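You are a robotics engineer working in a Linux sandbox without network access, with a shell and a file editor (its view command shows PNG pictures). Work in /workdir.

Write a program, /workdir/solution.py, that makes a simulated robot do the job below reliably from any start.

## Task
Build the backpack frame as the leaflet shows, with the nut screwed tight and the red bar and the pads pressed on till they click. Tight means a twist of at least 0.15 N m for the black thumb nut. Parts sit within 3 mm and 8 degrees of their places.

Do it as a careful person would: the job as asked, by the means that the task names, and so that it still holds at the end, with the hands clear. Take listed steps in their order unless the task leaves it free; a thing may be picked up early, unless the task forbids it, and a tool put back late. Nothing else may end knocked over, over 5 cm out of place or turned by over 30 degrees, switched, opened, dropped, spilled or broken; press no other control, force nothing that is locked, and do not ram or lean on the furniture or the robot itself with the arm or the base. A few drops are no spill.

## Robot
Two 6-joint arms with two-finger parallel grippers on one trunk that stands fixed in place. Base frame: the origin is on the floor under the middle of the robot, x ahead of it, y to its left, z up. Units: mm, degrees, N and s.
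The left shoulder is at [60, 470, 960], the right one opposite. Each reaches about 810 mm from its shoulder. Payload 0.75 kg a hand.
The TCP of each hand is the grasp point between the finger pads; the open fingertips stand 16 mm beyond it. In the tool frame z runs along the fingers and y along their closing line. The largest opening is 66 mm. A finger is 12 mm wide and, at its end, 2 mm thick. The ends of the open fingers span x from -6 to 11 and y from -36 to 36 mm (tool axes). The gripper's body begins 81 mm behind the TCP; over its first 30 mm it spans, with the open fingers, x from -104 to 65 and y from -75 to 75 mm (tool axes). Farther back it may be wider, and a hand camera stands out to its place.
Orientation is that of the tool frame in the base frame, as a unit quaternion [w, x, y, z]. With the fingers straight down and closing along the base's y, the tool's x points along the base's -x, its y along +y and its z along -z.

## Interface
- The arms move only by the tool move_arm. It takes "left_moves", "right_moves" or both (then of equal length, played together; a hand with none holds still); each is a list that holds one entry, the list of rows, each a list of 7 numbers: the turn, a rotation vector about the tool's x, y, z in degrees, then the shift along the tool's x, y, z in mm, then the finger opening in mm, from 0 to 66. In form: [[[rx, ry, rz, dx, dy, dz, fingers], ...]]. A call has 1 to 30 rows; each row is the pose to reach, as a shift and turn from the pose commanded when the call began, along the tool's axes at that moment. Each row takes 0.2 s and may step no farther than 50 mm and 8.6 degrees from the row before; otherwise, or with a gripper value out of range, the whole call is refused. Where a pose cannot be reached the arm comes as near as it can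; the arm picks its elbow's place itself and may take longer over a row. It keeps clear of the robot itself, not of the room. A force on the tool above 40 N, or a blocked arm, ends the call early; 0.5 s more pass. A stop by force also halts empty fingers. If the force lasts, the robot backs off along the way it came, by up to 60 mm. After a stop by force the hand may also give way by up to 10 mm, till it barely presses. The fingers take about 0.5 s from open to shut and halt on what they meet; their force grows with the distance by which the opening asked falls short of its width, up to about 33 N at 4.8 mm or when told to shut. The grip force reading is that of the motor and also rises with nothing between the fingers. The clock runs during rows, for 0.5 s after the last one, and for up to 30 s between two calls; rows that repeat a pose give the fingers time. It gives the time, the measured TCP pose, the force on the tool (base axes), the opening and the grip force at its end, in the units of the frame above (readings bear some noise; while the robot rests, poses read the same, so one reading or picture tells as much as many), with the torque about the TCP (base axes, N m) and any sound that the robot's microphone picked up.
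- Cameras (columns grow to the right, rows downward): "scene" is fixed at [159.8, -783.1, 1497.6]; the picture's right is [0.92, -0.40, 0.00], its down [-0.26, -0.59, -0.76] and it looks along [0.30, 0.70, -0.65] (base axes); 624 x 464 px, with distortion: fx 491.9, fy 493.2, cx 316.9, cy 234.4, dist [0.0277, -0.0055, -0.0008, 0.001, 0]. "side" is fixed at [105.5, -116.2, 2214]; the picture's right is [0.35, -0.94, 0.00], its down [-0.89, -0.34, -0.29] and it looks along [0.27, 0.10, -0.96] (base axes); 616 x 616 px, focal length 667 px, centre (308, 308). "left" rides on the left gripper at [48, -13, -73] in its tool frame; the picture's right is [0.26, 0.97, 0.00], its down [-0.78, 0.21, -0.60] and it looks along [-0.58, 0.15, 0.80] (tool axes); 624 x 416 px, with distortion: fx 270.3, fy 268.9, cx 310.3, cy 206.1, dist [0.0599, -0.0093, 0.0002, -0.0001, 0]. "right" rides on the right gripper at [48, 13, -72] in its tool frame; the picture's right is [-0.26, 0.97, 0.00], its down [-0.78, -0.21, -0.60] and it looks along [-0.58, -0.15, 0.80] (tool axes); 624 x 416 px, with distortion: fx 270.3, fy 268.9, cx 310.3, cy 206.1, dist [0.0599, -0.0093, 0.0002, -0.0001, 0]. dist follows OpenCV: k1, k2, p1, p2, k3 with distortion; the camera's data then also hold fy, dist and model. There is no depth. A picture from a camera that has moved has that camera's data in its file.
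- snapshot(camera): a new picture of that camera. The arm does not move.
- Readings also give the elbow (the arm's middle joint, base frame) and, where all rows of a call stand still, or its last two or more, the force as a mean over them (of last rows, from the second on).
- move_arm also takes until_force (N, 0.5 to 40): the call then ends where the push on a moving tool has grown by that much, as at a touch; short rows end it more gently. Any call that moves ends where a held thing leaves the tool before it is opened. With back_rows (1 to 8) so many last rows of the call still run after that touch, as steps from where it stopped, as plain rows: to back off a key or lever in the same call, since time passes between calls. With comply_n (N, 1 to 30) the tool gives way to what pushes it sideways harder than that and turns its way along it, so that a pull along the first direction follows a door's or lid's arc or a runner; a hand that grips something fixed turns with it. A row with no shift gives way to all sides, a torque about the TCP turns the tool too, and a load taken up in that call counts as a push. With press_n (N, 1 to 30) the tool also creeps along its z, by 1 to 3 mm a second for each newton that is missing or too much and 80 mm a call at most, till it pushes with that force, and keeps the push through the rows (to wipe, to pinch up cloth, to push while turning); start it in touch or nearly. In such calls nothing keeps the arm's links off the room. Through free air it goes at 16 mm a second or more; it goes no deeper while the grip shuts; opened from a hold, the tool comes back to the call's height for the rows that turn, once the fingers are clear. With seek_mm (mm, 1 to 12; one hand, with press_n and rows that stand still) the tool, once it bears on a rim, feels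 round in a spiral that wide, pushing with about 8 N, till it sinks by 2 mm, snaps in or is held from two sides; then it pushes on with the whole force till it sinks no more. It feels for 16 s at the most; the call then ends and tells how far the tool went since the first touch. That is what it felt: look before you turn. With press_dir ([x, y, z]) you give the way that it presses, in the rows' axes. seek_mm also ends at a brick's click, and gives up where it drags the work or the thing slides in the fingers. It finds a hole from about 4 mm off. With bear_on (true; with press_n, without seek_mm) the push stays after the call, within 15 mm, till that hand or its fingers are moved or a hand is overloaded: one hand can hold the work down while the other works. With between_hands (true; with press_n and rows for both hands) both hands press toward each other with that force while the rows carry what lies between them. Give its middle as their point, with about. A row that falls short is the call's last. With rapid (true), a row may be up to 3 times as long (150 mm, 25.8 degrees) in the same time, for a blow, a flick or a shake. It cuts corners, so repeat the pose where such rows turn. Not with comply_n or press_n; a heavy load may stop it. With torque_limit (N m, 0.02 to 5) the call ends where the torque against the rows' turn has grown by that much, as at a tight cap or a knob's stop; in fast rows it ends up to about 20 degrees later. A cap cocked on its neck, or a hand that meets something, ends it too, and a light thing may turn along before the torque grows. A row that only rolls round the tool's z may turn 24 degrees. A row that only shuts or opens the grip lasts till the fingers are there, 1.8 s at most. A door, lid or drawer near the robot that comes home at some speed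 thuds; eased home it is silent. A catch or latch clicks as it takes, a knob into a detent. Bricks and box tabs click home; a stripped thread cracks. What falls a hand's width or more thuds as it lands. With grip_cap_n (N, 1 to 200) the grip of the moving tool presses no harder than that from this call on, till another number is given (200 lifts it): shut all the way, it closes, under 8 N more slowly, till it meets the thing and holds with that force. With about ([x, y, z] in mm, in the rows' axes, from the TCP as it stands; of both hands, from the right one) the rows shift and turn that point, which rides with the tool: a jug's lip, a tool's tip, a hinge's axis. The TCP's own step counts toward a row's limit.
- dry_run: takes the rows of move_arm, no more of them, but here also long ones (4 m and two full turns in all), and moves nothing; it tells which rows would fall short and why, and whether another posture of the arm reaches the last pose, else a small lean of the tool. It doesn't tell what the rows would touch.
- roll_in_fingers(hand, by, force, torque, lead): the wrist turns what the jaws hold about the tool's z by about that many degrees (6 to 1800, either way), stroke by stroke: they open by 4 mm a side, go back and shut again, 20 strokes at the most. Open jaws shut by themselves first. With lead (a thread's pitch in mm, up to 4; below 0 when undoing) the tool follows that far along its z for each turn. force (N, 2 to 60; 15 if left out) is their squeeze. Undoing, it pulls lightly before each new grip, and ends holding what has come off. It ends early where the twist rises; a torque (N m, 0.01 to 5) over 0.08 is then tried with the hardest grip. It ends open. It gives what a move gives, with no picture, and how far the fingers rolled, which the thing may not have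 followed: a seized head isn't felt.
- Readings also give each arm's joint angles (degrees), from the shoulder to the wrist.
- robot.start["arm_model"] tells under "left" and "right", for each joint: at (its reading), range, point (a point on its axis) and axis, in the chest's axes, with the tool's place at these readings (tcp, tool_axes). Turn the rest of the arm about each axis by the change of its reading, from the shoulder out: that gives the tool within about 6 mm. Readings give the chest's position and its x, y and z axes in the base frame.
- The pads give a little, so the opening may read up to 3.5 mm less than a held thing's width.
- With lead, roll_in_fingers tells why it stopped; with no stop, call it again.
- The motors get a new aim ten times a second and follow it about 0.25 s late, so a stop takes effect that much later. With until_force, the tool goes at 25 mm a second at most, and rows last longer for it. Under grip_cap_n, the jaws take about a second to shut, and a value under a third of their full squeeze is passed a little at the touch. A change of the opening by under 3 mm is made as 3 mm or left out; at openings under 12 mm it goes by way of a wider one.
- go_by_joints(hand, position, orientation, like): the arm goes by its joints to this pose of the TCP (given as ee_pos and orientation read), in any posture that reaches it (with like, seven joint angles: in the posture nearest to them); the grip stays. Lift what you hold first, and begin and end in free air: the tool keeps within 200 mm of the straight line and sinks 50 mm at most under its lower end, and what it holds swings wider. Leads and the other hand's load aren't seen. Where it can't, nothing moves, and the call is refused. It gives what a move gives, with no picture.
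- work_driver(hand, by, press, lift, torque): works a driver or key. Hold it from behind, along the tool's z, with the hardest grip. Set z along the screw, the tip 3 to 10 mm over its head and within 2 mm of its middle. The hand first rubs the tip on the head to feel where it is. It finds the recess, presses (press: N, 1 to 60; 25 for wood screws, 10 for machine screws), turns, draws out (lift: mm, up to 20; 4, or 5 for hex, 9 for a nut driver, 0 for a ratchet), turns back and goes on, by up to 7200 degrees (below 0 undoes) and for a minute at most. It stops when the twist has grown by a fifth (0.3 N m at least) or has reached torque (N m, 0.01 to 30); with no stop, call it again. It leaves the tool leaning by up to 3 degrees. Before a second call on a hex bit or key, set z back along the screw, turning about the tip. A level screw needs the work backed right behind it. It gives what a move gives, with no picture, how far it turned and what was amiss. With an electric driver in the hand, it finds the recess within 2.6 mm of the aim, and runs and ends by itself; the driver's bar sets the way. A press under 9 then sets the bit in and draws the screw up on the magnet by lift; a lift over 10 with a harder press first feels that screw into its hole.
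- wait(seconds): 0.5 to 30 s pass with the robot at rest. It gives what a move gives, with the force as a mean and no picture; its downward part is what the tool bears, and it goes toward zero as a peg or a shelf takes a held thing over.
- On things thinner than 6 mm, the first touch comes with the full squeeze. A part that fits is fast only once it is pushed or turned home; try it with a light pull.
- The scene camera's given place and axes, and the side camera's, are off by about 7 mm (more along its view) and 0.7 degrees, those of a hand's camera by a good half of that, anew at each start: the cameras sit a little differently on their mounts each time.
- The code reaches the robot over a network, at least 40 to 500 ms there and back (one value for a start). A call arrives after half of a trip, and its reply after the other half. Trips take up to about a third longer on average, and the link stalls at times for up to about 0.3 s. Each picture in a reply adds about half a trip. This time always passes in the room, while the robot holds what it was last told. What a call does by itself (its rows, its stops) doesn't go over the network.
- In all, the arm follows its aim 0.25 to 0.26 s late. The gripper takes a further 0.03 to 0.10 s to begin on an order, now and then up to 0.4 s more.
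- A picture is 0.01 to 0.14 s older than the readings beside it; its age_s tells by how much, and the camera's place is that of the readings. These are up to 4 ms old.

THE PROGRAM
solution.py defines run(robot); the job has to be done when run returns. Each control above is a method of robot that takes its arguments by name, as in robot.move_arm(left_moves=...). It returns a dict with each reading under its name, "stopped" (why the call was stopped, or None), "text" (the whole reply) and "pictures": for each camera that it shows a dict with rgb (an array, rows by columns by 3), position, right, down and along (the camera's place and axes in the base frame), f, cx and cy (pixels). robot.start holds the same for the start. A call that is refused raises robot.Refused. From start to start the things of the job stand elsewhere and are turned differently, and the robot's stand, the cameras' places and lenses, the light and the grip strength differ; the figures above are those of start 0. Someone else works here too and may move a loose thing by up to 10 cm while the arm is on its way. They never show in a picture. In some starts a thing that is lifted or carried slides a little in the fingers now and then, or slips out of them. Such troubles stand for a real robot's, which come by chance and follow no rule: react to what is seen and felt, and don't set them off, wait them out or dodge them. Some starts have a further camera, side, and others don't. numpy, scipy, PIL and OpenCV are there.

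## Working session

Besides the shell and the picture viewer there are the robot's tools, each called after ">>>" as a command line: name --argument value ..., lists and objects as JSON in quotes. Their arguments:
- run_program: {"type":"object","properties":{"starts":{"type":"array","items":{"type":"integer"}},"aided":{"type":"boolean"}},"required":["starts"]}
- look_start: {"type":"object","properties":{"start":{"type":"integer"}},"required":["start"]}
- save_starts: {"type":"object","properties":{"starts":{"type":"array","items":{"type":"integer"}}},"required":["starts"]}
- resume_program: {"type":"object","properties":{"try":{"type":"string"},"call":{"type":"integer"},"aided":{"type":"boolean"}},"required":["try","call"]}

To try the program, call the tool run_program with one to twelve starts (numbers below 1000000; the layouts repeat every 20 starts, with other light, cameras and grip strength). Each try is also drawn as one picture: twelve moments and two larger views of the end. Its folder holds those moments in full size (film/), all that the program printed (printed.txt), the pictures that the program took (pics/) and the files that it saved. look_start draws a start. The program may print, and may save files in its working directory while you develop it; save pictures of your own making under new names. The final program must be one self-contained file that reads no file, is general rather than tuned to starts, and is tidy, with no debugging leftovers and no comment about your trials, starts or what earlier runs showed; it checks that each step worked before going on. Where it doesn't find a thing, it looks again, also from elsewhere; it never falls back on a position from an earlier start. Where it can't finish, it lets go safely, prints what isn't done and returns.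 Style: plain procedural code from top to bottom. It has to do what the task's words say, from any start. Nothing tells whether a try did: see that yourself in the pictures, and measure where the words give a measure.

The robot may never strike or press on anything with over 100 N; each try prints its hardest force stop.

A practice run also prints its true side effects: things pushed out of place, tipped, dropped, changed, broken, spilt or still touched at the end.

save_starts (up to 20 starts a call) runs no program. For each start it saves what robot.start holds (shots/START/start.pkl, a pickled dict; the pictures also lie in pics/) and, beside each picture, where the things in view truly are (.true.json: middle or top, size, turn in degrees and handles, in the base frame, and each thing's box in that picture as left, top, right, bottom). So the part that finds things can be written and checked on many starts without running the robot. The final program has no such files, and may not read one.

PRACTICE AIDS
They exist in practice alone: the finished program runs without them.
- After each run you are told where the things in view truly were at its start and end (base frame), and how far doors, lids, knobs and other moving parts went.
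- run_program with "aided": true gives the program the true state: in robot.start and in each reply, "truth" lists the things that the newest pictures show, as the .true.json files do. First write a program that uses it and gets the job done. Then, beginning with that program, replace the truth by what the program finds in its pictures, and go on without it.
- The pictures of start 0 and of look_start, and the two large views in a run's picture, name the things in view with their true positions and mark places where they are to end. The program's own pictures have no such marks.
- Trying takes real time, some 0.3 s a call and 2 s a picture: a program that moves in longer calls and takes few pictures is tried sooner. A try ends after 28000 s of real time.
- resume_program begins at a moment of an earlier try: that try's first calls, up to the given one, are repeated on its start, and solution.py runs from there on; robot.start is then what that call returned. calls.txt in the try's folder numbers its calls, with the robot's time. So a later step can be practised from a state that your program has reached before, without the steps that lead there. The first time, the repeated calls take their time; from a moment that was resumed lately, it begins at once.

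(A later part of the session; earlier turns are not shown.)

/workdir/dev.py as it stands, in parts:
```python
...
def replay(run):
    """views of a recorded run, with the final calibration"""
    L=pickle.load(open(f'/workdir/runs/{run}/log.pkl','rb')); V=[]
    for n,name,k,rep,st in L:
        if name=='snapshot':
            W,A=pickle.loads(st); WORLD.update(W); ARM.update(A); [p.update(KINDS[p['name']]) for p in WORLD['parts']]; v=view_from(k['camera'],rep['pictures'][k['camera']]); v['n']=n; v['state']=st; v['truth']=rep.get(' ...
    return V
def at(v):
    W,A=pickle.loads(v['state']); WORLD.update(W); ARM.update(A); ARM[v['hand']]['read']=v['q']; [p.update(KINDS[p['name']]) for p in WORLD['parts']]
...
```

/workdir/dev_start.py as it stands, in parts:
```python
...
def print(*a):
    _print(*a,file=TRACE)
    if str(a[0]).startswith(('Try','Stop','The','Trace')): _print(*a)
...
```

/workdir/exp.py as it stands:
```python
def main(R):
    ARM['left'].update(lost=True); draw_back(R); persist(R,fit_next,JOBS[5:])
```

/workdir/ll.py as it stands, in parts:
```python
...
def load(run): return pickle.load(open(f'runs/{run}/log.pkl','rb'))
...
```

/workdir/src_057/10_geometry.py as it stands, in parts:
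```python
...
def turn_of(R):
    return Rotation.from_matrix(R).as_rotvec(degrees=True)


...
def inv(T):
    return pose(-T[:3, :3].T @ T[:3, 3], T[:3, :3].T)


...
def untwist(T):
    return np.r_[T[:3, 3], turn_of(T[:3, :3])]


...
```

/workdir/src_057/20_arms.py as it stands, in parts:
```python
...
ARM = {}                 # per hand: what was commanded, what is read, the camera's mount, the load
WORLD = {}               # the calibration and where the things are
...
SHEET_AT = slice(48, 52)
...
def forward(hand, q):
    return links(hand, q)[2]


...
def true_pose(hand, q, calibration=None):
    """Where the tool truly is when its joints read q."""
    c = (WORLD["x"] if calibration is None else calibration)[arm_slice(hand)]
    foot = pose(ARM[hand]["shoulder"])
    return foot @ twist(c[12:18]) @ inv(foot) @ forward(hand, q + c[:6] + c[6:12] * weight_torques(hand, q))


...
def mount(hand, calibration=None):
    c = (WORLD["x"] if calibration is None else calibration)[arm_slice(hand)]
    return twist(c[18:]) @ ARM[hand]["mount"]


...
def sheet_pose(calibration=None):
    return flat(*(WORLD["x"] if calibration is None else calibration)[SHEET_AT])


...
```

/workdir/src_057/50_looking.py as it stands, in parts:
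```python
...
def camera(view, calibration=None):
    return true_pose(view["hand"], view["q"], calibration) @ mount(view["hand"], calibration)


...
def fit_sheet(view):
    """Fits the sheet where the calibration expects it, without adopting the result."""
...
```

```bash
cd /workdir && cat src/60_survey.py && cat t16.py && cat dev.py
```

```text
# ---------------------------------------------------------------- getting about and looking round

CLEAR = 825.0     # the height at which empty fingers pass over everything on the table
CARRIED = 790.0   # the same for the underside of a part, kept low in case it slips out


def lowest(part):
    return min(apply(place_of(part), piece["V"])[:, 2].min() for piece in part["shape"])


def passing_height(hand):
    part = ARM[hand]["holds"]
    return CLEAR if part is None else CARRIED + max(tool(hand)[2, 3] - lowest(part), 18)


def rise(robot, hand):
    now, clear = tool(hand), passing_height(hand)
    if now[2, 3] < clear - 3:
        move(robot, hand, raised(now, clear - now[2, 3]), 10)


def travel(robot, hand, goal, opening=None):
    """Up, across and down to goal."""
    clear = passing_height(hand)
    if np.linalg.norm((goal - tool(hand))[:2, 3]) > 15 or miss_of(hand, goal)[2] > 10:
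        rise(robot, hand)
        if goal[2, 3] < clear - 3:
            move(robot, hand, raised(goal, clear - goal[2, 3]), opening=opening)
    move(robot, hand, goal, 25 if goal[2, 3] > clear - 3 else 10, opening)


def bearing(hand, p):
    return heading(np.subtract(p[:2], ARM[hand]["shoulder"][:2]))


def vantage(hand, target, distance, yaw, lean=0):
    """A pose from which the camera sees target just beyond the fingertips, leaning out as far as the reach needs."""
    for out in range(lean, 61, 5):
        T = hand_pose((0, 0, 0), yaw, out, bearing(hand, target))
        T[:3, 3] = target - T[:3, :3] @ (48 - 0.25 * distance, 0, distance - 73)
        T[:3, 3] = np.maximum(T[:3, 3], (290, -np.inf, CLEAR - 10 + max(out - 25, 0)))
        if slack(hand, T) > 1:
            return T
    return None


def look_at(robot, hand, target, distance, yaw, lean=0):
    """A view of target with open fingers, or None if the arm has no place for it."""
    T = vantage(hand, np.asarray(target, float), distance, yaw, lean)
    if T is None:
        return None
    try:
        travel(robot, hand, T, opening=66)
    except Mishap:
        return None
    return look(robot, hand)


def park(robot, hand):
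    goal = hand_pose((380, ARM[hand]["shoulder"][1] * 0.85, 930), 0)
    if np.linalg.norm((goal - tool(hand))[:3, 3]) > 20:
        travel(robot, hand, goal)


def make_way(robot, hand):
    """Parks the other arm, so that this hand has the table to itself."""
    park(robot, "left" if hand == "right" else "right")


def see_sheet(view, shift=0.5):
    """Updates the sheet, which may have slid by about shift, from a view."""
    for doubt, least in ((shift, 10), (shift + 12, 40)):
        before = WORLD["P"].copy()
        doubt_sheet(doubt, doubt / 2)
        if adopt_sheet(fit_sheet(view), least):
            return True
        WORLD["P"] = before
    return False


def check_sheet(view, shift=0.5):
    """The same, for steps that cannot go on if the sheet has gone elsewhere."""
    if not see_sheet(view, shift):
        WORLD["sheet lost"] = not find_sheet(view)
        raise Mishap("the sheet is not where it was")


def search_sheet(robot, hand):
    """Looks for the sheet from higher up, in widening circles."""
    middle = sheet_pose()[:3, 3] if WORLD["x"][50] else np.array([500, 0, TABLE])
    side = 1 if hand == "left" else -1
    make_way(robot, hand)
    for x, y, yaw in ((0, 0, 10), (0, 0, 60), (0, -130, 10), (0, 130, 10), (-100, 0, -20), (100, 0, 30)):
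        view = look_at(robot, hand, middle + (x, y, 0), 320, -side * yaw)
        if view and (WORLD["x"][50] and see_sheet(view) or find_sheet(view)):
            return
    raise Trouble("the frame sheet was not found")


def calibrate(robot, hand):
    """Looks at the sheet from several sides, which calibrates this arm."""
    side = 1 if hand == "left" else -1
    good = 0
    for k, (along, across, distance, yaw, lean) in enumerate((
            (40, -30, 290, 45, 0), (20, -90, 230, -10, 0), (60, 0, 170, -65, 5), (0, 20, 190, 20, 25), (80, -20, 160, 95, 0),
            (0, 0, 260, -30, 10), (40, 0, 220, 60, 15))):
        target = sheet_pose()[:3, 3] + (across, side * along, 0)
        view = look_at(robot, hand, target, distance, bearing(hand, target) + side * yaw, lean)
        if view and k == 0:
            find_mount(hand, view)
        if view and (adopt_sheet(fit_sheet(view)) or find_sheet(view)):
            WORLD["views"].append(view)
            good += 1
        if good == 5:
            return
    if good < 3:
        raise Trouble(f"the {hand} camera does not make out the frame sheet")


def survey(robot, hand, names, near=None):
    """Looks round the point near, then over this hand's side of the table, till these parts are found; returns the views."""
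    side = 1 if hand == "left" else -1
    rounds = [(WORLD["home"], spots) for spots in (
        ((60, 290, 0), (-40, 290, 0), (-150, 290, 0), (-60, 330, -70)), ((-120, 150, -60), (-100, 420, 0), (60, 200, -70), (60, 430, 40)),
        ((-130, 0, -30), (0, 0, 0), (130, 100, 0), (0, 300, -90), (-160, 300, 90)))]
    if near is not None:
        rounds = [(near, ((0, 0, 0), (-40, 0, -70))), (near, ((-90, 0, 0), (0, -80, 0), (0, 90, -60), (70, 0, 30)))] + rounds
    views = []
    for middle, spots in rounds:
        for x, y, yaw in spots:
            target = (middle[0] + x, middle[1] + side * y, TABLE + 3)
            views += filter(None, [look_at(robot, hand, target, 290 if middle is WORLD["home"] else 240, side * yaw)])
        for name, target in find_parts(views, names):
            if missing(name):
                ahead = bearing(hand, target)
                find_parts(list(filter(None, [look_at(robot, hand, target, 190, ahead + yaw) for yaw in (-40, 40)])), names)
        if not lacking(names):
            return views
    raise Trouble("not found: " + ", ".join(lacking(names)))


def look_round(robot):
    """Calibrates both arms, finds all parts and maps the table."""
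    set_up(robot)
    seen = any(find_sheet(view_from(hand, robot.start["pictures"][hand])) for hand in ("right", "left"))
    if not seen:
        search_sheet(robot, "right")
    for hand in ("right", "left"):
        make_way(robot, hand)
        calibrate(robot, hand)
    park(robot, "left")
    WORLD["home"] = sheet_place()
    for hand in HANDS:
        WORLD["views"] += survey(robot, hand, [name for name in KINDS if KINDS[name]["hand"] == hand])
        park(robot, hand)
    map_table(WORLD.pop("views"))


exec(open('dev.py').read())
V=replay('057_start208')
print([(v['n'],v['hand']) for v in V]); print({h:(ARM[h]['gains'],ARM[h].get('mount met'),untwist(inv(ARM[h]['told mount'])@ARM[h]['mount'])) for h in HANDS})
ims=[]
for v in V:
    at(v); f=fit_sheet(v); print(v['n'],v['hand'],WORLD['x'][SHEET_AT],f and (round(f['met']),round(f['share'],2),f['x']))
    ims.append(draw(v,f))
ll.show(ims,cols=3,labels=[v['n'] for v in V],scale=.8)
import glob,pickle,sys,time,ll,json
for f in sorted(glob.glob('/workdir/src/*.py')): exec(compile(open(f).read(),f,'exec'))
np.set_printoptions(suppress=True,linewidth=180,precision=2,floatmode='fixed',sign=' ')
class Stub: pass
def boot(n):
    r=Stub(); r.start=pickle.load(open(f'/workdir/shots/{n%20}/start.pkl','rb')); set_up(r); return r
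_refine=refine
def refine(view,shape,T,spread,others,x):
    r=_refine(view,shape,T,spread,others,x)
    if r:
        o=outline(view,shape,r['T'],others)
        if len(o['P']): off,q=find_edges(view,o,2); r.update(o=o,r=off,q=q)
    return r
def draw(view,res,im=None,k=1):
    if im is None: im=cv2.resize((255*(view['rgb']/255.)**0.7).astype(np.uint8),None,fx=k,fy=k,interpolation=cv2.INTER_CUBIC)
    if res is None: return im
    o=res['o'] if 'o' in res else res['_o'](); uv=project(view,apply(res['T'],o['P']))
    for p,r,q in zip(uv,res['r'],res['q']):
        c=(0,255,0) if abs(r)<1 and q>.3 else (255,0,0)
        cv2.circle(im,(int((p[0]+.5)*k*8-4),int((p[1]+.5)*k*8-4)),int(5+2*k),c,-1,cv2.LINE_AA,3)
    return im
def truth(n): return json.load(open(glob.glob(f'/workdir/shots/{n%20}/pics/*scene*.true.json')[0]))['things']
def replay(run):
    """views of a recorded run, with the final calibration"""
    L=pickle.load(open(f'/workdir/runs/{run}/log.pkl','rb')); V=[]
    for n,name,k,rep,st in L:
        if name=='snapshot':
            W,A=pickle.loads(st); WORLD.update(W); ARM.update(A); [p.update(KINDS[p['name']]) for p in WORLD['parts']]; v=view_from(k['camera'],rep['pictures'][k['camera']]); v['n']=n; v['state']=st; v['truth']=rep.get('truth'); V.append(v)
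    return V
def at(v):
    W,A=pickle.loads(v['state']); WORLD.update(W); ARM.update(A); ARM[v['hand']]['read']=v['q']; [p.update(KINDS[p['name']]) for p in WORLD['parts']]
def bright(v): return (255*np.clip(v['rgb']/np.percentile(v['rgb'],99.5),0,1)**.8).astype(np.uint8)
def crop(v,f,k=4,r=50,T=None):
    im=draw(v,f,k=k); c=np.clip(project(v,(f['T'] if T is None else T)[:3,3]).astype(int),0,(623,415))
    im=np.pad(im,((r*k,r*k),(r*k,r*k),(0,0)))
    return im[c[1]*k:(c[1]+2*r)*k,c[0]*k:(c[0]+2*r)*k]
```

```bash
cd /workdir && python t16.py; cat src/40_vision.py; ./pr.sh runs/057_start208 200 | head -60; python - <<'E'
import pickle
L=pickle.load(open('/workdir/runs/057_start208/log.pkl','rb'))
print(L[0][3].get('truth') and [ (t['name'],t.get('middle'),t.get('turn')) for t in L[0][3]['truth']] if isinstance(L[0][3],dict) else None)
E
```

```text
[(5, 'right'), (7, 'right'), (9, 'right'), (11, 'right'), (13, 'right'), (16, 'left'), (18, 'left'), (20, 'left'), (22, 'left'), (24, 'left'), (26, 'left'), (28, 'left')]
{'left': (array([ 1.02,  1.00,  0.94]), np.float64(118.02500582620637), array([ 0.09, -0.06, 10.16, -0.45, -0.09, -0.08])), 'right': (array([ 1.03,  1.00,  0.94]), np.float64(95.19967842242113), array([ 0.90,  3.07, -0.13, -0.50, -0.21,  0.09]))}
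5 right [557.71  89.14 742.96 -87.66] (228, np.float64(1.0), array([ 6.78,  2.30,  1.32,  0.52, -0.17, -0.01]))
7 right [557.30  82.89 742.97 -89.30] (253, np.float64(0.99), array([ 0.12,  0.10, -0.25,  0.03, -0.15,  0.03]))
9 right [557.46  82.86 742.96 -89.37] (238, np.float64(0.97), array([-0.43, -0.46, -0.05, -0.16,  0.00, -0.02]))
11 right [557.88  83.08 742.99 -89.41] (222, np.float64(0.95), array([-0.51, -0.25,  0.02, -0.07,  0.08,  0.04]))
13 right [558.47  82.71 742.97 -89.37] (184, np.float64(1.0), array([ 0.29, -0.25,  0.05,  0.01, -0.05,  0.01]))
16 left [557.84  83.34 743.04 -89.33] (240, np.float64(0.99), array([-26.73,  -1.29, -24.04,  -2.13,   7.10,  -7.76]))
18 left [572.47  71.81 743.09 -90.79] (6, np.float64(0.02), array([-0.01,  0.25,  0.16,  0.07,  0.05, -0.01]))
20 left [572.47  71.81 743.09 -90.79] (2, np.float64(0.01), array([-0.07,  0.18, -0.00,  0.05,  0.03,  0.01]))
22 left [572.47  71.81 743.09 -90.79] (21, np.float64(0.08), array([-0.54, -1.07, -0.28, -0.08, -0.10,  0.09]))
24 left [572.47  71.81 743.09 -90.79] (17, np.float64(0.11), array([ 0.61,  1.47,  0.45, -0.02, -0.04,  0.05]))
26 left [572.47  71.81 743.09 -90.79] (1, np.float64(0.0), array([-0.16,  0.11,  0.01,  0.03,  0.03,  0.00]))
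28 left [572.47  71.81 743.09 -90.79] (12, np.float64(0.05), array([ 2.68, -0.07, -0.25, -0.17, -0.14, -0.29]))
# ---------------------------------------------------------------- fitting outlines in pictures

# Mixes of red, green and blue that are higher inside a piece than around it.
CONTRAST = dict(dark=[(-.33, -.33, -.33)], darker=[(-.6, -.6, -.6)], light=[(1, 0, 0)], white=[(0, 1, 0)], red=[(1, -1.3, 0)],
                teal=[(-1.1, 0, 1)], hole=[(1, -.5, -.5), (0, -.5, -.5)], copper=[(1, 0, -1.4)],
                foam=[(0, -.6, .3), (1.6, -2.4, .8), (-1.1, 0, 1.1)], black=[(0, -1, 0), (1, -1, 0), (-.7, 0, .7)])
CONTRAST["near foam"] = CONTRAST["foam"] + [(-.6, -.6, -.6), (.6, .6, .6)]     # close up, the fuzzy rim may be the lighter side


def project(view, P):
    x, y = P[..., 0] / P[..., 2], P[..., 1] / P[..., 2]
    k1, k2, p1, p2, k3 = view["dist"]
    r = np.minimum(x * x + y * y, 3.0)
    g = 1 + r * (k1 + r * (k2 + r * k3))
    return np.stack([view["f"] * (x * g + 2 * p1 * x * y + p2 * (r + 2 * x * x)) + view["cx"],
                     view["fy"] * (y * g + p1 * (r + 2 * y * y) + 2 * p2 * x * y) + view["cy"]], -1)


def in_sight(view, C):
    """Pixels of the camera-frame points C, and which of them are in the picture and clear of the fingers."""
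    uv = project(view, np.maximum(C, (-np.inf, -np.inf, 1)))
    height, width = view["hidden"].shape
    u, v = np.clip(uv[..., 0] + 0.5, 0, width - 1).astype(int), np.clip(uv[..., 1] + 0.5, 0, height - 1).astype(int)
    return uv, (C[..., 2] > 20) & ~view["hidden"][v, u], (v, u)


def hidden_by_fingers(view, camera_on_tool, opening):
    mask = np.zeros(view["rgb"].shape[:2], np.uint8)
    t = np.linspace(0, 1, 12)[:, None, None, None]
    for V in [finger(opening, s, -72) for s in (-1, 1)] + [knuckle(opening, s) for s in (-1, 1)]:
        C = apply(inv(camera_on_tool), (V[:, None] * t + V[None] * (1 - t)).reshape(-1, 3))
        cv2.fillConvexPoly(mask, cv2.convexHull(project(view, C[C[:, 2] > 3]).round().astype(np.int32)), 1)
    return cv2.dilate(mask, cv2.getStructuringElement(cv2.MORPH_ELLIPSE, (9, 9))) > 0


def view_of(picture, gains=(1, 1, 1)):
    view = dict(picture, dist=np.array(picture.get("dist", np.zeros(5)), float), fy=picture.get("fy", picture["f"]))
    axes = np.array([picture["right"], picture["down"], picture["along"]]).T
    view["told"] = pose(picture["position"], Rotation.from_matrix(axes).as_matrix())
    colour = picture["rgb"].astype(np.float32) * np.float32(gains)
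    view["colour"] = colour / np.float32(np.percentile(colour[::4, ::4].mean(2), 90))
    view["hidden"] = np.pad(np.zeros(np.subtract(colour.shape[:2], 8), bool), 4, constant_values=True)
    return view


def entry(piece, eye, P):
    """Where the rays from eye to P (at 1) enter a convex piece; inf where they miss it."""
    a = piece["planes"][:, :3] @ eye + piece["planes"][:, 3]
    b = (P - eye) @ piece["planes"][:, :3].T
    t = -a / np.where(b == 0, 1e-12, b)
    first, last = np.where(b < 0, t, 0).max(1), np.where(b >= 0, t, np.inf).min(1)
    return np.where(first < last, first, np.inf)


def outline(view, shape, T, others=(), gap=5.0):
    """Samples of the visible outline of a shape at T; others are (shape, pose) that may hide it. Camera frame."""
    eye, rows = inv(T)[:3, 3], [np.zeros((0, 11))]
    for k, piece in enumerate(shape):
        E = piece["V"][piece["ends"]]
        if "planes" in piece:
            facing = ((eye - E[:, 0])[:, None] * piece["normals"]).sum(2)
            edges, out = np.flatnonzero(facing[:, 0] * facing[:, 1] < 0), piece["normals"].sum(1)
        else:
            edges, out = np.flatnonzero(eye[2] > E[:, 0, 2]), piece["out"]
        if piece["look"] is None or not len(edges):
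            continue
        E, C = E[edges], apply(T, E[edges])
        z = np.maximum(C[..., 2], 25)
        length = np.minimum(np.linalg.norm(C[:, 0, :2] / z[:, :1] - C[:, 1, :2] / z[:, 1:], axis=1) * view["f"], 900)
        n = np.maximum(np.round(length / gap), 1).astype(int)
        i = np.repeat(np.arange(len(E)), n)
        t = (np.arange(len(i)) - (np.cumsum(n) - n)[i] + 0.5) / n[i]
        t = t * z[i, 0] / (t * z[i, 0] + (1 - t) * z[i, 1])
        d = E[i, 1] - E[i, 0]
        rows.append(np.c_[E[i, 0] + t[:, None] * d, d, out[edges][i], np.minimum(length / n / gap, 1)[i], np.full(len(i), k)])
    S = np.vstack(rows)
    S = S[in_sight(view, apply(T, S[:, :3]))[1]]
    P, d, owner = S[:, :3], S[:, 3:6] / np.linalg.norm(S[:, 3:6], axis=1, keepdims=True), S[:, 10].astype(int)
    C, looks = apply(T, P), np.array([str(piece["look"]) for piece in shape])[owner]
    aside = np.cross(d, P - eye)
    aside *= np.sign((aside * S[:, 6:9]).sum(1, keepdims=True)) / (np.linalg.norm(aside, axis=1, keepdims=True) + 1e-9)
    aside *= C[:, 2:] * 2.5 / view["f"]
    clear = np.ones(len(S), bool)
    for k, piece in enumerate(shape):
        if "planes" in piece:
            t = entry(piece, eye, P + aside)
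            clear &= (owner == k) | ~((t < 0.98) | np.isfinite(t) & (looks == piece["look"]))
    for other, where in others:
        X = inv(where) @ T
        for piece in other:
            if "planes" in piece:
                t = entry(piece, apply(X, eye), apply(X, np.vstack([P + aside, P - aside]))).reshape(2, -1).min(0)
                clear &= ~((t < 1) | np.isfinite(t) & (looks == piece["look"]))
    uv = project(view, C)
    normal = (project(view, apply(T, P + 0.1 * d)) - uv)[:, ::-1] * (1, -1)
    normal /= np.linalg.norm(normal, axis=1, keepdims=True) + 1e-12
    normal *= np.sign((normal * (project(view, apply(T, P + aside)) - uv)).sum(1, keepdims=True))
    return dict(P=P[clear], uv=uv[clear], normal=normal[clear], weight=S[clear, 9], look=looks[clear])


def slopes(view, o, reach):
    """The fall of contrast along each sample's normal, in half pixels up to reach either way."""
    s = np.arange(-reach - 2, reach + 2.01, 0.5)
    along = o["normal"][:, ::-1] * (-1, 1)
    uv = o["uv"][:, None] + s[:, None] * o["normal"][:, None]
    colour = sum(cv2.remap(view["colour"], np.float32(uv + k * along[:, None]), None, cv2.INTER_LINEAR,
                           borderMode=cv2.BORDER_REPLICATE) for k in (-1, 0, 1))
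    fall = (colour[:, :-4] + colour[:, 1:-3] - colour[:, 3:-1] - colour[:, 4:]) / 6
    g = np.zeros(fall.shape[:2], np.float32)
    for look in set(o["look"]):
        g[o["look"] == look] = (fall[o["look"] == look] @ np.transpose(CONTRAST[look])).max(2)
    return s[2:-2], g


def find_edges(view, o, reach):
    """Each sample's distance to the nearest good edge, in pixels, and how clear that edge is."""
    s, g = slopes(view, o, reach)
    peak = np.zeros_like(g)
    peak[:, 1:-1] = np.where((g[:, 1:-1] >= g[:, :-2]) & (g[:, 1:-1] > g[:, 2:]), g[:, 1:-1], 0)
    k = np.clip(np.argmax(np.sqrt(np.maximum(peak, 0)) * np.exp(-0.5 * (s / reach) ** 2), 1), 1, len(s) - 2)
    i = np.arange(len(k))
    a, b, c = g[i, k - 1], g[i, k], g[i, k + 1]
    return s[k] + 0.25 * np.clip((a - c) / np.minimum(a - 2 * b + c, -1e-9), -1, 1), np.clip((peak[i, k] - 0.02) / 0.06, 0, 1)


def jacobian(view, o, T, x):
    """Pixels along the normals per unit of the twist x, for a shape at T @ twist(x)."""
    base = project(view, apply(T @ twist(x), o["P"]))
    return np.array([((project(view, apply(T @ twist(x + d), o["P"])) - base) * o["normal"]).sum(1)
                     for d in 0.01 * np.eye(6)]).T / 0.01


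def rough_twists(view, shape, T, spread, others, keep):
    """The most promising twists, found by trying many against blurred edges."""
    o = outline(view, shape, T, others, gap=7)
    if len(o["P"]) < 8:
        return []
    J, root, rng = jacobian(view, o, T, np.zeros(6)), np.linalg.cholesky(spread), np.random.default_rng(0)
    J = J @ root
    s, g = slopes(view, o, int(np.clip(2.5 * np.linalg.norm(J, axis=1).max(), 6, 70)))
    X = rng.normal(size=(1500, 6))
    for blur, scatter in ((5, 0.35), (3, 0.15), (2, 0.07), (1, 0)):
        soft = cv2.GaussianBlur(cv2.dilate(np.clip(g, 0, 0.2), np.ones((1, 2 * blur + 1))), (0, 1), blur * 1.5)
        k = np.clip(np.round((X @ J.T - s[0]) * 2).astype(int), 0, len(s) - 1)
        best = X[np.argsort(0.001 * (X ** 2).sum(1) - soft[np.arange(len(g)), k] @ o["weight"] / o["weight"].sum())[:25]]
        X = np.repeat(best, 60, 0) + rng.normal(size=X.shape) * scatter * rng.random((len(X), 1))
    return list(best[:keep] @ root.T)


def refine(view, shape, T, spread, others, x):
    prior = np.linalg.inv(spread)
    for reach in (8, 5, 3, 2, 2):
        o = outline(view, shape, T @ twist(x), others)
        if len(o["P"]) < 8:
            return None
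        (off, clear), J, step = find_edges(view, o, reach), jacobian(view, o, T, x), np.zeros(6)
        for scale in (reach, reach / 2, reach / 3, reach / 3):
            w = clear * o["weight"] / (1 + ((off - J @ step) / scale) ** 2) ** 2 / (reach / 2) ** 2
            information = J.T @ (w[:, None] * J) + prior
            step = np.linalg.solve(information, J.T @ (w * off) - prior @ x)
        x = x + step
    met = (np.abs(off - J @ step) < 1.0) * clear * o["weight"]
    return dict(T=T @ twist(x), x=x, met=met.sum(), share=met.sum() / o["weight"].sum(), surprise=x @ prior @ x,
                spread=np.linalg.inv(information))


def fit(view, shape, T, spread, others=(), tries=3, guesses=()):
    """The shape's pose in the camera frame near T, given the covariance spread of its twist; None if out of sight."""
    starts = [np.zeros(6), *guesses, *rough_twists(view, shape, T, spread, others, tries)]
    found = [f for f in (refine(view, shape, T, spread, others, x) for x in starts) if f]
    return max(found, key=lambda f: f["met"] * f["share"] - 0.3 * f["surprise"], default=None)


def spread_of(*deviations):
    return np.diag(np.square(deviations, dtype=float))


def carried(spread, T):
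    """The covariance of a twist in one frame, seen as a twist of the frame T within it."""
    A = np.array([untwist(inv(T) @ twist(d) @ T) for d in 0.001 * np.eye(6)]).T / 0.001
    return A @ spread @ A.T


Stopped, as the left camera does not make out the frame sheet. Not done: stay, stay, bar, plate, nut, lumbar pad, shoulder pad, shoulder pad.
[('frame stay', None, None), ('frame stay', None, None), ('teal hip plate', None, None), ('red top bar', None, None), ('black thumb nut', None, None), ('shoulder pad', None, None), ('shoulder pad', None, None), ('lumbar pad', None, None), ('backpack frame sheet', None, None), ('pad board', None, None), ('leaflet', None, None), ('stay board', None, None)]
```

```bash
cd /workdir && cat > t17.py <<'E'
exec(open('dev.py').read())
V=replay('057_start208')
for v in V:
    t=[t for t in (v['truth'] or []) if 'sheet' in t['name']]
    print(v['n'],v['hand'],v['q'],t and {k:t[0][k] for k in t[0] if k not in('box','name','size')})
E
python t17.py; cat runs/057_start208/calls.txt | head -40; ls runs/057_start208
```

```text
5 right [ 48.33  51.41  42.53   2.49  64.40  46.98] {'centre': [570.0, 80.0, 755.0], 'yaw': -90.0, 'tilt': 0, 'foot_top_z': [740.0, 771.0]}
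7 right [ 50.78  62.01  31.13   3.32  70.11 -12.09] {'centre': [570.0, 80.0, 755.0], 'yaw': -90.0, 'tilt': 0, 'foot_top_z': [740.0, 771.0]}
9 right [ 43.42  67.49  34.78   3.36  51.07 -66.90] {'centre': [570.0, 80.0, 755.0], 'yaw': -90.0, 'tilt': 0, 'foot_top_z': [740.0, 771.0]}
11 right [ 45.19  68.33  35.33   3.39  39.70  17.59] {'centre': [570.0, 80.0, 755.0], 'yaw': -90.0, 'tilt': 0, 'foot_top_z': [740.0, 771.0]}
13 right [ 42.21  66.74  36.09   3.58  55.52  91.79] {'centre': [570.0, 80.0, 755.0], 'yaw': -90.0, 'tilt': 0, 'foot_top_z': [740.0, 771.0]}
16 left [-38.24  64.18  14.42   0.05 102.38 -46.49] {'centre': [570.0, 80.0, 755.0], 'yaw': -90.0, 'tilt': 0, 'foot_top_z': [740.0, 771.0]}
18 left [-42.04  58.72  38.27   4.52  88.60  16.82] {'centre': [570.0, 80.0, 755.0], 'yaw': -90.0, 'tilt': 0, 'foot_top_z': [740.0, 771.0]}
20 left [-34.03  73.89  20.85   4.22  86.63  71.12] {'centre': [570.0, 80.0, 755.0], 'yaw': -90.0, 'tilt': 0, 'foot_top_z': [740.0, 771.0]}
22 left [-37.09  56.53  55.89   4.60  48.67 -13.28] {'centre': [570.0, 80.0, 755.0], 'yaw': -90.0, 'tilt': 0, 'foot_top_z': [740.0, 771.0]}
24 left [-32.51  71.85  26.64   4.40  87.72 -87.44] {'centre': [570.0, 80.0, 755.0], 'yaw': -90.0, 'tilt': 0, 'foot_top_z': [740.0, 771.0]}
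26 left [-37.30  63.18  25.42   4.11  87.48  37.69] {'centre': [570.0, 80.0, 755.0], 'yaw': -90.0, 'tilt': 0, 'foot_top_z': [740.0, 771.0]}
28 left [-35.84  53.21  52.37   4.29  65.16 -53.84] {'centre': [570.0, 80.0, 755.0], 'yaw': -90.0, 'tilt': 0, 'foot_top_z': [740.0, 771.0]}
1 1.6 s go_by_joints
2 3.4 s move_arm
3 4.2 s go_by_joints
4 6.0 s move_arm
5 6.2 s snapshot
6 9.6 s move_arm
7 9.7 s snapshot
8 12.6 s move_arm
9 12.7 s snapshot
10 16.9 s move_arm
11 17.0 s snapshot
12 21.1 s move_arm
13 21.2 s snapshot
14 25.6 s move_arm
15 29.0 s move_arm
16 29.1 s snapshot
17 32.7 s move_arm
18 32.8 s snapshot
19 36.5 s move_arm
20 36.6 s snapshot
21 41.8 s move_arm
22 41.9 s snapshot
23 47.1 s move_arm
24 47.2 s snapshot
25 53.6 s move_arm
26 53.7 s snapshot
27 58.8 s move_arm
28 58.9 s snapshot
29 63.1 s move_arm
calls.txt
film
film.png
log.pkl
pics
printed.txt
solution.py
trace.txt
```

```bash
cd /workdir && cat > t17.py <<'E'
exec(open('dev.py').read())
from scipy.optimize import least_squares
V=replay('057_start208')
at(V[5]); x0=WORLD['x'].copy(); P0=WORLD['P'].copy()
print('sheet sd',np.sqrt(np.diag(P0))[SHEET_AT]); print('right',x0[24:48])
obs=[]
for v in V[5:]:
    WORLD['x']=x0.copy(); WORLD['P']=P0.copy(); ARM['left']['read']=v['q']
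    f=fit_sheet(v)
    print(v['n'],round(f['met']),round(f['share'],2),f['x'],'surprise',round(f['surprise'],1),'sd',np.sqrt(np.diag(f['before'])))
    if f['share']>.8: obs.append((v,f['T']))
Li=np.linalg.cholesky(np.linalg.inv(P0+1e-10*np.eye(52))).T
def res(x,obs):
    r=[Li@(x-x0)]
    for v,T in obs:
        r.append(untwist(inv(camera(v,x))@sheet_pose(x)@inv(T))/np.array([.3,.3,.3,.1,.1,.1]))
    return np.concatenate(r)
for sub_ in (obs[:1],obs,obs[1:]):
    s=least_squares(res,x0,args=(sub_,))
    print('chi2',2*s.cost,'left',s.x[:24],'sheet',s.x[SHEET_AT])
    for v,T in obs: print('  ',v['n'],untwist(inv(inv(camera(v,s.x))@sheet_pose(s.x))@T))
at(V[6]); print('EKF',WORLD['x'][:24])
E
python t17.py
```

```text
sheet sd [ 8.77  7.78  0.96  0.88]
right [ 1.53  0.22  0.05 -3.16  1.70  1.91  0.00 -0.01  0.00 -0.09  0.02  0.00 -0.27  0.75 -0.16 -0.11 -0.06  0.00  0.08  0.08 -0.01  0.12 -0.08  0.01]
16 240 0.99 [-26.73  -1.29 -24.04  -2.13   7.10  -7.76] surprise 19.1 sd [ 23.43  22.20  14.84   2.55   2.52   3.09]
18 318 0.99 [ 2.03 11.94 -2.70  0.13  4.46 -8.55] surprise 13.2 sd [ 21.51  20.36  15.05   2.56   2.54   3.06]
20 295 0.98 [-3.45  7.21 -5.77 -0.27  4.84 -8.66] surprise 14.3 sd [ 19.61  18.71  14.75   2.57   2.54   3.06]
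22 232 0.96 [-3.73 10.65 -7.10  1.11  6.53 -9.25] surprise 14.0 sd [ 18.98  18.10  15.19   2.50   2.56   3.09]
24 131 0.96 [-2.02  2.18 -6.61 -0.95  4.27 -8.76] surprise 14.1 sd [ 19.39  18.69  14.82   2.57   2.53   3.06]
26 251 0.99 [-10.16  12.60  -4.50   0.23   5.33  -8.14] surprise 14.4 sd [ 21.95  20.90  14.88   2.57   2.55   3.05]
28 223 0.93 [-5.75  6.64 -8.29  0.45  5.71 -9.01] surprise 13.4 sd [ 20.39  19.52  15.26   2.52   2.53   3.10]
chi2 18.630702488157116 left [ 0.58 -0.97 -0.88 -4.04 -3.83 -6.39  0.00 -0.02 -0.05  0.01 -0.00 -0.00 -1.69 -0.13 -0.07 -0.10 -0.06  0.00  0.01  0.00  0.00  0.08 -0.02 -0.04] sheet [572.82  71.34 743.09 -90.83]
   16 [-0.05 -0.01 -0.01 -0.00  0.01 -0.01]
   18 [13.14 14.53 22.85  2.56 -2.53  0.30]
   20 [10.21 15.63 22.70  2.78 -2.08  0.06]
   22 [ 9.57 14.64 23.89  2.62 -2.18  0.24]
   24 [ 9.15 15.33 22.76  2.76 -2.13  0.17]
   26 [12.32 16.08 23.05  2.52 -2.27  0.12]
   28 [11.21 15.58 24.03  2.74 -2.23  0.35]
chi2 3683.937920298294 left [ 1.42  0.55 -0.57 -2.85 -3.42 -4.66  0.00 -0.12  0.31 -1.16  0.22  0.00 -1.63 -6.21  2.78 -0.82  0.93  0.00  0.34 -1.57  0.36  0.35 -0.03 -0.03] sheet [579.08  72.07 742.33 -91.67]
   16 [-10.14 -11.64 -17.90  -2.16   1.56   0.17]
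   18 [ 4.29  0.53  3.37  0.10 -0.81  0.12]
   20 [ 0.53  0.20  3.32  0.01 -0.32 -0.08]
   22 [ 0.88 -0.60  3.01  0.41 -0.09 -0.25]
   24 [ 1.68  2.02  3.50  0.42 -0.61 -0.06]
   26 [ 0.50  1.22  2.87 -0.05 -0.37  0.09]
   28 [ 1.77  0.76  2.63  0.53 -0.32 -0.03]
chi2 46.75072271062359 left [ 0.29  0.53 -1.18 -3.42 -2.04 -6.42 -0.00 -0.00 -0.03 -0.07 -0.08 -0.00 -2.11  0.96  0.41 -0.21  0.35  0.00 -0.00 -0.04 -0.07  0.06 -0.03 -0.04] sheet [574.57  68.95 743.01 -90.96]
   16 [-15.37 -17.75 -21.71  -2.60   2.35  -0.13]
   18 [ 0.34 -0.14  0.30  0.14 -0.07  0.12]
   20 [ 0.18  0.21 -0.06  0.00  0.05 -0.10]
   22 [-0.04 -0.02  0.03 -0.02  0.05 -0.10]
   24 [-0.41 -0.09 -0.23 -0.10 -0.02 -0.02]
   26 [-0.43 -0.05  0.07 -0.11 -0.00  0.02]
   28 [ 0.29 -0.06  0.03  0.04 -0.02  0.07]
EKF [ 0.43 -0.95 -0.89 -4.33 -3.70 -6.65  0.00 -0.02 -0.05  0.01 -0.00  0.00 -1.72 -0.26 -0.08 -0.10 -0.06  0.00  0.01 -0.00  0.00  0.08 -0.02 -0.04]
```

```bash
cd /workdir && cat > t18.py <<'E'
exec(open('dev.py').read())
L=pickle.load(open('/workdir/runs/057_start208/log.pkl','rb'))
for n,name,k,rep,st in L:
    if 14<=n<=19:
        print(n,name,rep['t'],rep['left_ee_pos'],rep['left_orientation'],rep['left_joint angles'],rep['stopped'],rep['left_force'])
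        print('   ',rep['text'][:400].replace('\n',' | '))
        if name=='snapshot': print({a:b for a,b in rep['pictures']['left'].items() if a!='rgb'})
        if name=='move_arm': print(len(list(k.values())[0][0]), np.array(list(k.values())[0][0])[-3:])
E
python t18.py
```

```text
Traceback (most recent call last):
  File "/workdir/t18.py", line 5, in <module>
    print(n,name,rep['t'],rep['left_ee_pos'],rep['left_orientation'],rep['left_joint angles'],rep['stopped'],rep['left_force'])
                 ~~~^^^^^
KeyError: 't'
```

```bash
cd /workdir && cat > t18.py <<'E'
exec(open('dev.py').read())
L=pickle.load(open('/workdir/runs/057_start208/log.pkl','rb'))
for n,name,k,rep,st in L:
    if 14<=n<=19:
        print(n,name,{a:b for a,b in rep.items() if a not in('pictures','truth','text') and not a.startswith('right')})
        print('   ',rep.get('text','')[:400].replace('\n',' | '))
        if name=='snapshot': print({a:b for a,b in rep['pictures']['left'].items() if a!='rgb'})
        if name=='move_arm': print(len(list(k.values())[0][0]), np.array(list(k.values())[0][0])[-3:])
E
python t18.py; cat none.py
```

```text
16 snapshot {'stopped': None, 'taken': ''}
    taken
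{'position': array([  460.80,    98.90,  1027.80]), 'right': array([-0.39,  0.92,  0.00]), 'down': array([ 0.74,  0.32,  0.59]), 'along': array([ 0.54,  0.24, -0.81]), 'f': 270.3, 'cx': 310.3, 'cy': 206.1, 'fy': 268.9, 'dist': array([ 0.06, -0.01,  0.00, -0.00,  0.00]), 'model': 'radial', 'age_s': 0.033}
18 snapshot {'stopped': None, 'taken': ''}
    taken
{'position': array([ 438.10,  146.00,  961.60]), 'right': array([ 0.70,  0.71,  0.08]), 'down': array([ 0.58, -0.63,  0.51]), 'along': array([ 0.41, -0.32, -0.86]), 'f': 270.3, 'cx': 310.3, 'cy': 206.1, 'fy': 268.9, 'dist': array([ 0.06, -0.01,  0.00, -0.00,  0.00]), 'model': 'radial', 'age_s': 0.037}
```

```bash
cd /workdir && cat none.py; cat mk.sh; cat > t18.py <<'E'
exec(open('dev.py').read())
V=replay('057_start208')
for v in V:
    at(v); h=v['hand']
    print(v['n'],h,untwist(inv(forward(h,v['q'])@ARM[h]['told mount'])@v['told']),'cmd',ARM[h]['command'],'read',v['q'],ARM[h]['lost'],v['age_s'])
E
python t18.py; cat runs/057_start208/trace.txt | head -30
```

```text
#!/bin/bash
# usage: mk.sh [exp.py [state.pkl]]
cat src/*.py > solution.py
if [ -n "$2" ]; then python - "$2" >> solution.py <<'P'
import pickle,sys,zlib,base64
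n,s=pickle.load(open(sys.argv[1],'rb')); print('CALL0=%d\nSTATE=%r'%(n,base64.b64encode(zlib.compress(s)))); print('resume at call',n,file=sys.stderr)
P
fi
if [ -n "$1" ]; then cat dev_start.py $1 >> solution.py; fi
python -m py_compile solution.py
5 right [-0.12 -0.10 -0.54 -0.06  0.05  0.01] cmd [ 48.51  49.59  41.68   2.66  64.40  46.98] read [ 48.33  51.41  42.53   2.49  64.40  46.98] False 0.035
7 right [-0.43 -0.09  0.08 -0.01  0.09  0.06] cmd [ 50.89  61.29  30.81   3.65  69.83 -12.47] read [ 50.78  62.01  31.13   3.32  70.11 -12.09] False 0.05
9 right [-1.16 -0.25  0.28  0.05  0.14  0.06] cmd [ 43.44  67.04  33.74   3.40  50.98 -66.72] read [ 43.42  67.49  34.78   3.36  51.07 -66.90] False 0.034
11 right [-0.25  0.05  0.25 -0.03  0.03 -0.04] cmd [ 45.39  67.73  34.93   3.40  39.66  18.02] read [ 45.19  68.33  35.33   3.39  39.70  17.59] False 0.037
13 right [ 0.21 -0.69 -0.31 -0.10  0.09  0.06] cmd [ 42.18  64.35  35.69   3.47  55.53  92.27] read [ 42.21  66.74  36.09   3.58  55.52  91.79] False 0.026
16 left [-0.51  1.10 -1.95 -0.13 -0.37 -0.33] cmd [-38.43  61.96  15.66  -0.16 101.37 -46.96] read [-38.24  64.18  14.42   0.05 102.38 -46.49] False 0.033
18 left [ 1.19 -0.09 -0.85 -0.06  0.05  0.21] cmd [-42.16  57.07  37.09   4.57  89.31  17.14] read [-42.04  58.72  38.27   4.52  88.60  16.82] False 0.037
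20 left [ 1.42 -0.73 -1.21 -0.12  0.04  0.13] cmd [-34.09  73.55  19.80   4.24  86.66  71.47] read [-34.03  73.89  20.85   4.22  86.63  71.12] False 0.037
22 left [ 0.16 -0.00 -0.21 -0.12  0.04 -0.04] cmd [-37.22  54.25  56.09   4.51  48.18 -13.38] read [-37.09  56.53  55.89   4.60  48.67 -13.28] False 0.025
24 left [-0.36  0.09 -0.89  0.07  0.03  0.08] cmd [-32.28  71.56  25.48   4.32  87.99 -87.67] read [-32.51  71.85  26.64   4.40  87.72 -87.44] False 0.035
26 left [ 1.10 -0.41 -0.54 -0.15  0.10  0.20] cmd [-37.45  60.52  25.24   4.09  87.05  37.83] read [-37.30  63.18  25.42   4.11  87.48  37.69] False 0.048
28 left [-0.16  0.05 -0.44 -0.07  0.06  0.08] cmd [-35.78  51.14  52.34   4.55  64.94 -54.15] read [-35.84  53.21  52.37   4.29  65.16 -53.84] False 0.041
Stopped, as the left camera does not make out the frame sheet. Not done: stay, stay, bar, plate, nut, lumbar pad, shoulder pad, shoulder pad.
```

```bash
cd /workdir && cat >> t17.py <<'E'
x=s.x
v,T=obs[0]
truecam=sheet_pose(x)@inv(T); truetool=truecam@inv(mount('left',x))
print('tool residual in tool frame',untwist(inv(true_pose('left',v['q'],x))@truetool))
print('world shift',(truetool-true_pose('left',v['q'],x))[:3,3], turn_of(truetool[:3,:3]@true_pose('left',v['q'],x)[:3,:3].T))
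r=least_squares(lambda d: untwist(inv(true_pose('left',v['q']+d,x))@truetool)*[1,1,1,3,3,3],np.zeros(6)); print(r.x,r.cost)
for j in range(6):
    r=least_squares(lambda d: untwist(inv(true_pose('left',v['q']+d*np.eye(6)[j],x))@truetool)*[1,1,1,3,3,3],np.zeros(1)); print(j,r.x,r.cost)
print('cam residual',untwist(inv(camera(v,x))@truecam))
at(V[5]); m=ARM['left']['mount'].copy(); print(untwist(inv(ARM['left']['told mount'])@m),ARM['left']['mount met'])
for v in V[5:]:
    at(v); print(v['n'],untwist(inv(ARM['left']['told mount'])@ARM['left']['mount']),ARM['left']['mount met'])
E
python t17.py | tail -18
```

```text
tool residual in tool frame [ -4.78  -8.84 -17.72   2.98  -1.87   0.13]
world shift [ 7.10 -6.15 18.08] [-2.43 -2.55  0.09]
[ 0.06  1.87 -7.08 -0.38  1.70 -0.20] 4.846433093163797e-25
0 [-0.03] 263.1908076235067
1 [-1.92] 57.59348292724294
2 [-3.52] 2.0731287764757256
3 [-0.41] 261.5702402725218
4 [-3.29] 154.19651726960717
5 [ 0.13] 263.1748113222093
cam residual [ -6.02  11.07 -12.69  -1.03  -2.76  -1.92]
[ 0.13  0.01 10.08 -0.43 -0.12 -0.06] 109.0133110934339
16 [ 0.13  0.01 10.08 -0.43 -0.12 -0.06] 109.0133110934339
18 [ 0.09 -0.06 10.16 -0.45 -0.09 -0.08] 118.02500582620637
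20 [ 0.09 -0.06 10.16 -0.45 -0.09 -0.08] 118.02500582620637
22 [ 0.09 -0.06 10.16 -0.45 -0.09 -0.08] 118.02500582620637
24 [ 0.09 -0.06 10.16 -0.45 -0.09 -0.08] 118.02500582620637
26 [ 0.09 -0.06 10.16 -0.45 -0.09 -0.08] 118.02500582620637
28 [ 0.09 -0.06 10.16 -0.45 -0.09 -0.08] 118.02500582620637
```

```bash
cd /workdir && ls runs/*/log.pkl | wc -l; ls runs/*/log.pkl | tail -70 | tr '\n' ' '; cat dev_start.py; df -h . | tail -1
```

```text
156
runs/042_start82/log.pkl runs/042_start83/log.pkl runs/042_start84/log.pkl runs/042_start85/log.pkl runs/043_start78/log.pkl runs/044_start81/log.pkl runs/045_start86/log.pkl runs/045_start87/log.pkl runs/045_start88/log.pkl runs/045_start89/log.pkl runs/045_start90/log.pkl runs/045_start91/log.pkl runs/045_start92/log.pkl runs/045_start93/log.pkl runs/046_start88/log.pkl runs/047_start88/log.pkl runs/048_start160/log.pkl runs/048_start161/log.pkl runs/048_start94/log.pkl runs/048_start95/log.pkl runs/048_start96/log.pkl runs/048_start97/log.pkl runs/048_start98/log.pkl runs/048_start99/log.pkl runs/049_start98/log.pkl runs/050_start162/log.pkl runs/050_start163/log.pkl runs/050_start164/log.pkl runs/050_start165/log.pkl runs/050_start166/log.pkl runs/050_start167/log.pkl runs/050_start168/log.pkl runs/050_start169/log.pkl runs/051_start170/log.pkl runs/051_start171/log.pkl runs/051_start172/log.pkl runs/051_start173/log.pkl runs/051_start174/log.pkl runs/051_start175/log.pkl runs/051_start176/log.pkl runs/051_start177/log.pkl runs/052_start175/log.pkl runs/053_start178/log.pkl runs/053_start179/log.pkl runs/053_start180/log.pkl runs/053_start181/log.pkl runs/053_start190/log.pkl runs/053_start191/log.pkl runs/053_start192/log.pkl runs/053_start193/log.pkl runs/054_start184/log.pkl runs/054_start187/log.pkl runs/054_start194/log.pkl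 runs/054_start195/log.pkl runs/055_start187/log.pkl runs/055_start194/log.pkl runs/055_start195/log.pkl runs/055_start196/log.pkl runs/056_start184/log.pkl runs/056_start185/log.pkl runs/056_start189/log.pkl runs/056_start197/log.pkl runs/057_start204/log.pkl runs/057_start205/log.pkl runs/057_start207/log.pkl runs/057_start208/log.pkl runs/057_start214/log.pkl runs/057_start215/log.pkl runs/057_start216/log.pkl runs/057_start217/log.pkl import pickle, time, base64, zlib, traceback
np.set_printoptions(suppress=True,linewidth=170,precision=1,floatmode='fixed',sign=' ')
TN={'stay':'frame stay','bar':'top bar','plate':'hip plate','nut':'thumb nut','lumbar pad':'lumbar','shoulder pad':'shoulder','sheet':'frame sheet'}
TRACE=open('trace.txt','w',buffering=1); _print=print
def print(*a):
    _print(*a,file=TRACE)
    if str(a[0]).startswith(('Try','Stop','The','Trace')): _print(*a)
class Rec:
    def __init__(s,robot): s.r=robot; s.start=robot.start; s.Refused=robot.Refused; s.log=[]; s.n=globals().get('CALL0',0); s.truth=None; s.t=0; s.F=None; s.tq=[]
    def __getattr__(s,name):
        def f(**k):
            try: rep=getattr(s.r,name)(**k)
            except s.r.Refused as e: print('   < REFUSED',name,e); s.n+=1; raise
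            s.n+=1; s.t=rep.get('t',s.t)
            if name=='snapshot': s.truth=rep.get('truth'); s.log.append((s.n,name,k,dict(rep),state(False)))
            else:
                s.tq.append(rep['left_wrist_torque'][2])
                s.F={h:np.array(rep[h+'_force']) for h in HANDS}
                x=[l for l in rep['text'].split('\n') if not l.startswith(('left_','right_','chest','t:','left joints','right joints')) and l.strip()]
                if globals().get('VERBOSE'): note(dict(rep,heard='')); h=VERBOSE; print('      .',s.n,name,'w',rep[h+'_gripper_width'],'gf',rep[h+'_gripper_force'],'tcp',(inv(sheet_pose())@tool(h))[:3,3],'q5 %.0f'%ARM[h]['read'][5],'F',s.F[h],'tq',rep[h+'_wrist_torque'])
                if x or rep.get('stopped'): print('   <',s.n,name,x,'w',rep['left_gripper_width'],rep['right_gripper_width'])
            return rep
        return f
def state(full=True):
    W={k:v for k,v in WORLD.items() if k!='views' and (full or k in('x','P','parts'))}
    A={h:dict(a) for h,a in ARM.items()}
    keep=[(p,p.pop('shape')) for p in WORLD.get('parts',[])]
    try: return pickle.dumps((W,A))
    finally:
        for p,sh in keep: p['shape']=sh
def check(name):
    pickle.dump((R.n,state()),open(f'state_{name}.pkl','wb')); print('checkpoint',name,R.n,'t',R.t)
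def restore(robot):
    W,A=pickle.loads(zlib.decompress(base64.b64decode(STATE))); WORLD.update(W); ARM.update(A); WORLD['views']=[]
    for p in WORLD['parts']: p.update(KINDS[p['name']]); p.setdefault('misses',[])
def tru(name): return ' '.join('%s/%s/%s'%([round(c) for c in t['centre']],round(t.get('yaw',0)),t.get('tilt')) for t in (R.truth or []) if TN[name] in t['name'])
def pp(T): return '%s/%.1f/%.1f'%(T[:3,3],yaw_of(T),tilt_of(T))
def brief(f): return 'none' if not f else '%d %.2f %s'%(f['met'],f['share'],f['x'])
def trace(name,after=None,before=None):
    g=globals(); f=g[name]
    def w(*a,**k):
        if before: before(*a,**k)
        r=f(*a,**k)
        if after: after(r,*a,**k)
        return r
    g[name]=w
LAST={}
trace('fit_sheet',lambda r,*a: LAST.update(sheet=r)); trace('fit_part',lambda r,*a,**k: LAST.update(part=r))
trace('see_sheet',lambda r,*a: print('   %d sheet'%R.n,r,brief(LAST.get('sheet')),'->',WORLD['x'][SHEET_AT],tru('sheet')))
trace('see_held',lambda r,v,p: print('   %d held'%R.n,r,brief(LAST['part']),'X',p['pose'][:3,3],p['pose'][:2,2]*57,'w',ARM[p['hand']]['width'],'|',tru(p['name']) if p['name']!='stay' else ''))
trace('look_again',lambda r,v,p: print('   %d again'%R.n,p['name'],brief(LAST['part']),'%.1f'%r,pp(p['pose']),'|',tru(p['name'])))
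trace('seated',lambda r,rb,p,s: print('   %d seated'%R.n,brief(LAST['part']),r,'|',tru(p['name'])))
trace('watch_stay',lambda r,rb,p: print('   %d stay'%R.n,brief(LAST['part']),*stay_ends(p),'F',R.F['right']))
trace('sight_tip',lambda r,rb,p: print('   %d stay'%R.n,brief(LAST['part']),*stay_ends(p),'tip sighted',tru('stay')))
trace('see_both',lambda r,rb,p,s: print('      off',offset(p,s)))
trace('slide',before=lambda rb,P: print('  slide',P[0],P[-1],len(P)))
trace('close_on',lambda r,rb,h,G,o,ab,w: print('   %d grip'%R.n,'miss',np.array(miss_of(h,G)),'open',o,'lean %.0f'%(180-tilt_of(G)),'w',ARM[h]['width'],'q5 %.0f'%ARM[h]['read'][5]))
trace('lower',lambda r,rb,p,s,*a: print('   %d lowered'%R.n,offset(p,s),'F',R.F['left'],'q5 %.0f'%ARM['left']['read'][5]))
trace('turn_nut',lambda r,rb,f,s,*a: print('   %d turned %s'%(R.n,r),' '.join('%.2f'%t for t in R.tq[-6:-1] if f>5),'q5 %.0f'%ARM['left']['read'][5],'tcp',(inv(sheet_pose())@tool('left'))[:3,3]))
trace('release',before=lambda rb,p,*a: print('   %d release'%R.n,pp(inv(sheet_pose())@place_of(p))))
trace('lay_down',lambda r,rb,p,*a: print('  laid down',p['name'],pp(p['pose'])))
trace('search_sheet',before=lambda *a: print('  search sheet'))
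trace('survey',lambda r,rb,h,names,*a: print('  survey',h,len(r),*['\n     %s %s %.2f'%(p['name'],pp(p['pose']),p['score']) for p in WORLD['parts'] if p['name'] in names and p['state']=='loose']))
def _job(rb,step,*a):
    if step is fit_next: WORLD['job']=8-len(a[0]); print('====',a[0][0][0]); check('job%d'%WORLD['job'])
    if step is put_sheet_back: WORLD['job']=8; check('job8')
trace('persist',before=_job)
real_run=run
def run(robot):
    global R
    R=Rec(robot)
    try:
        if 'STATE' not in globals(): real_run(R)
        else:
            restore(R); note(R.start)
            if 'main' in globals(): main(R)
            else:
                for k in range(WORLD['job'],globals().get('UNTIL',8)): persist(R,fit_next,JOBS[k:])
                if 'UNTIL' not in globals(): persist(R,put_sheet_back); persist(R,withdraw)
    except Exception: print(traceback.format_exc())
    finally: pickle.dump(R.log,open('log.pkl','wb'))
/dev/vda        252G   19G   63G  24% /
```

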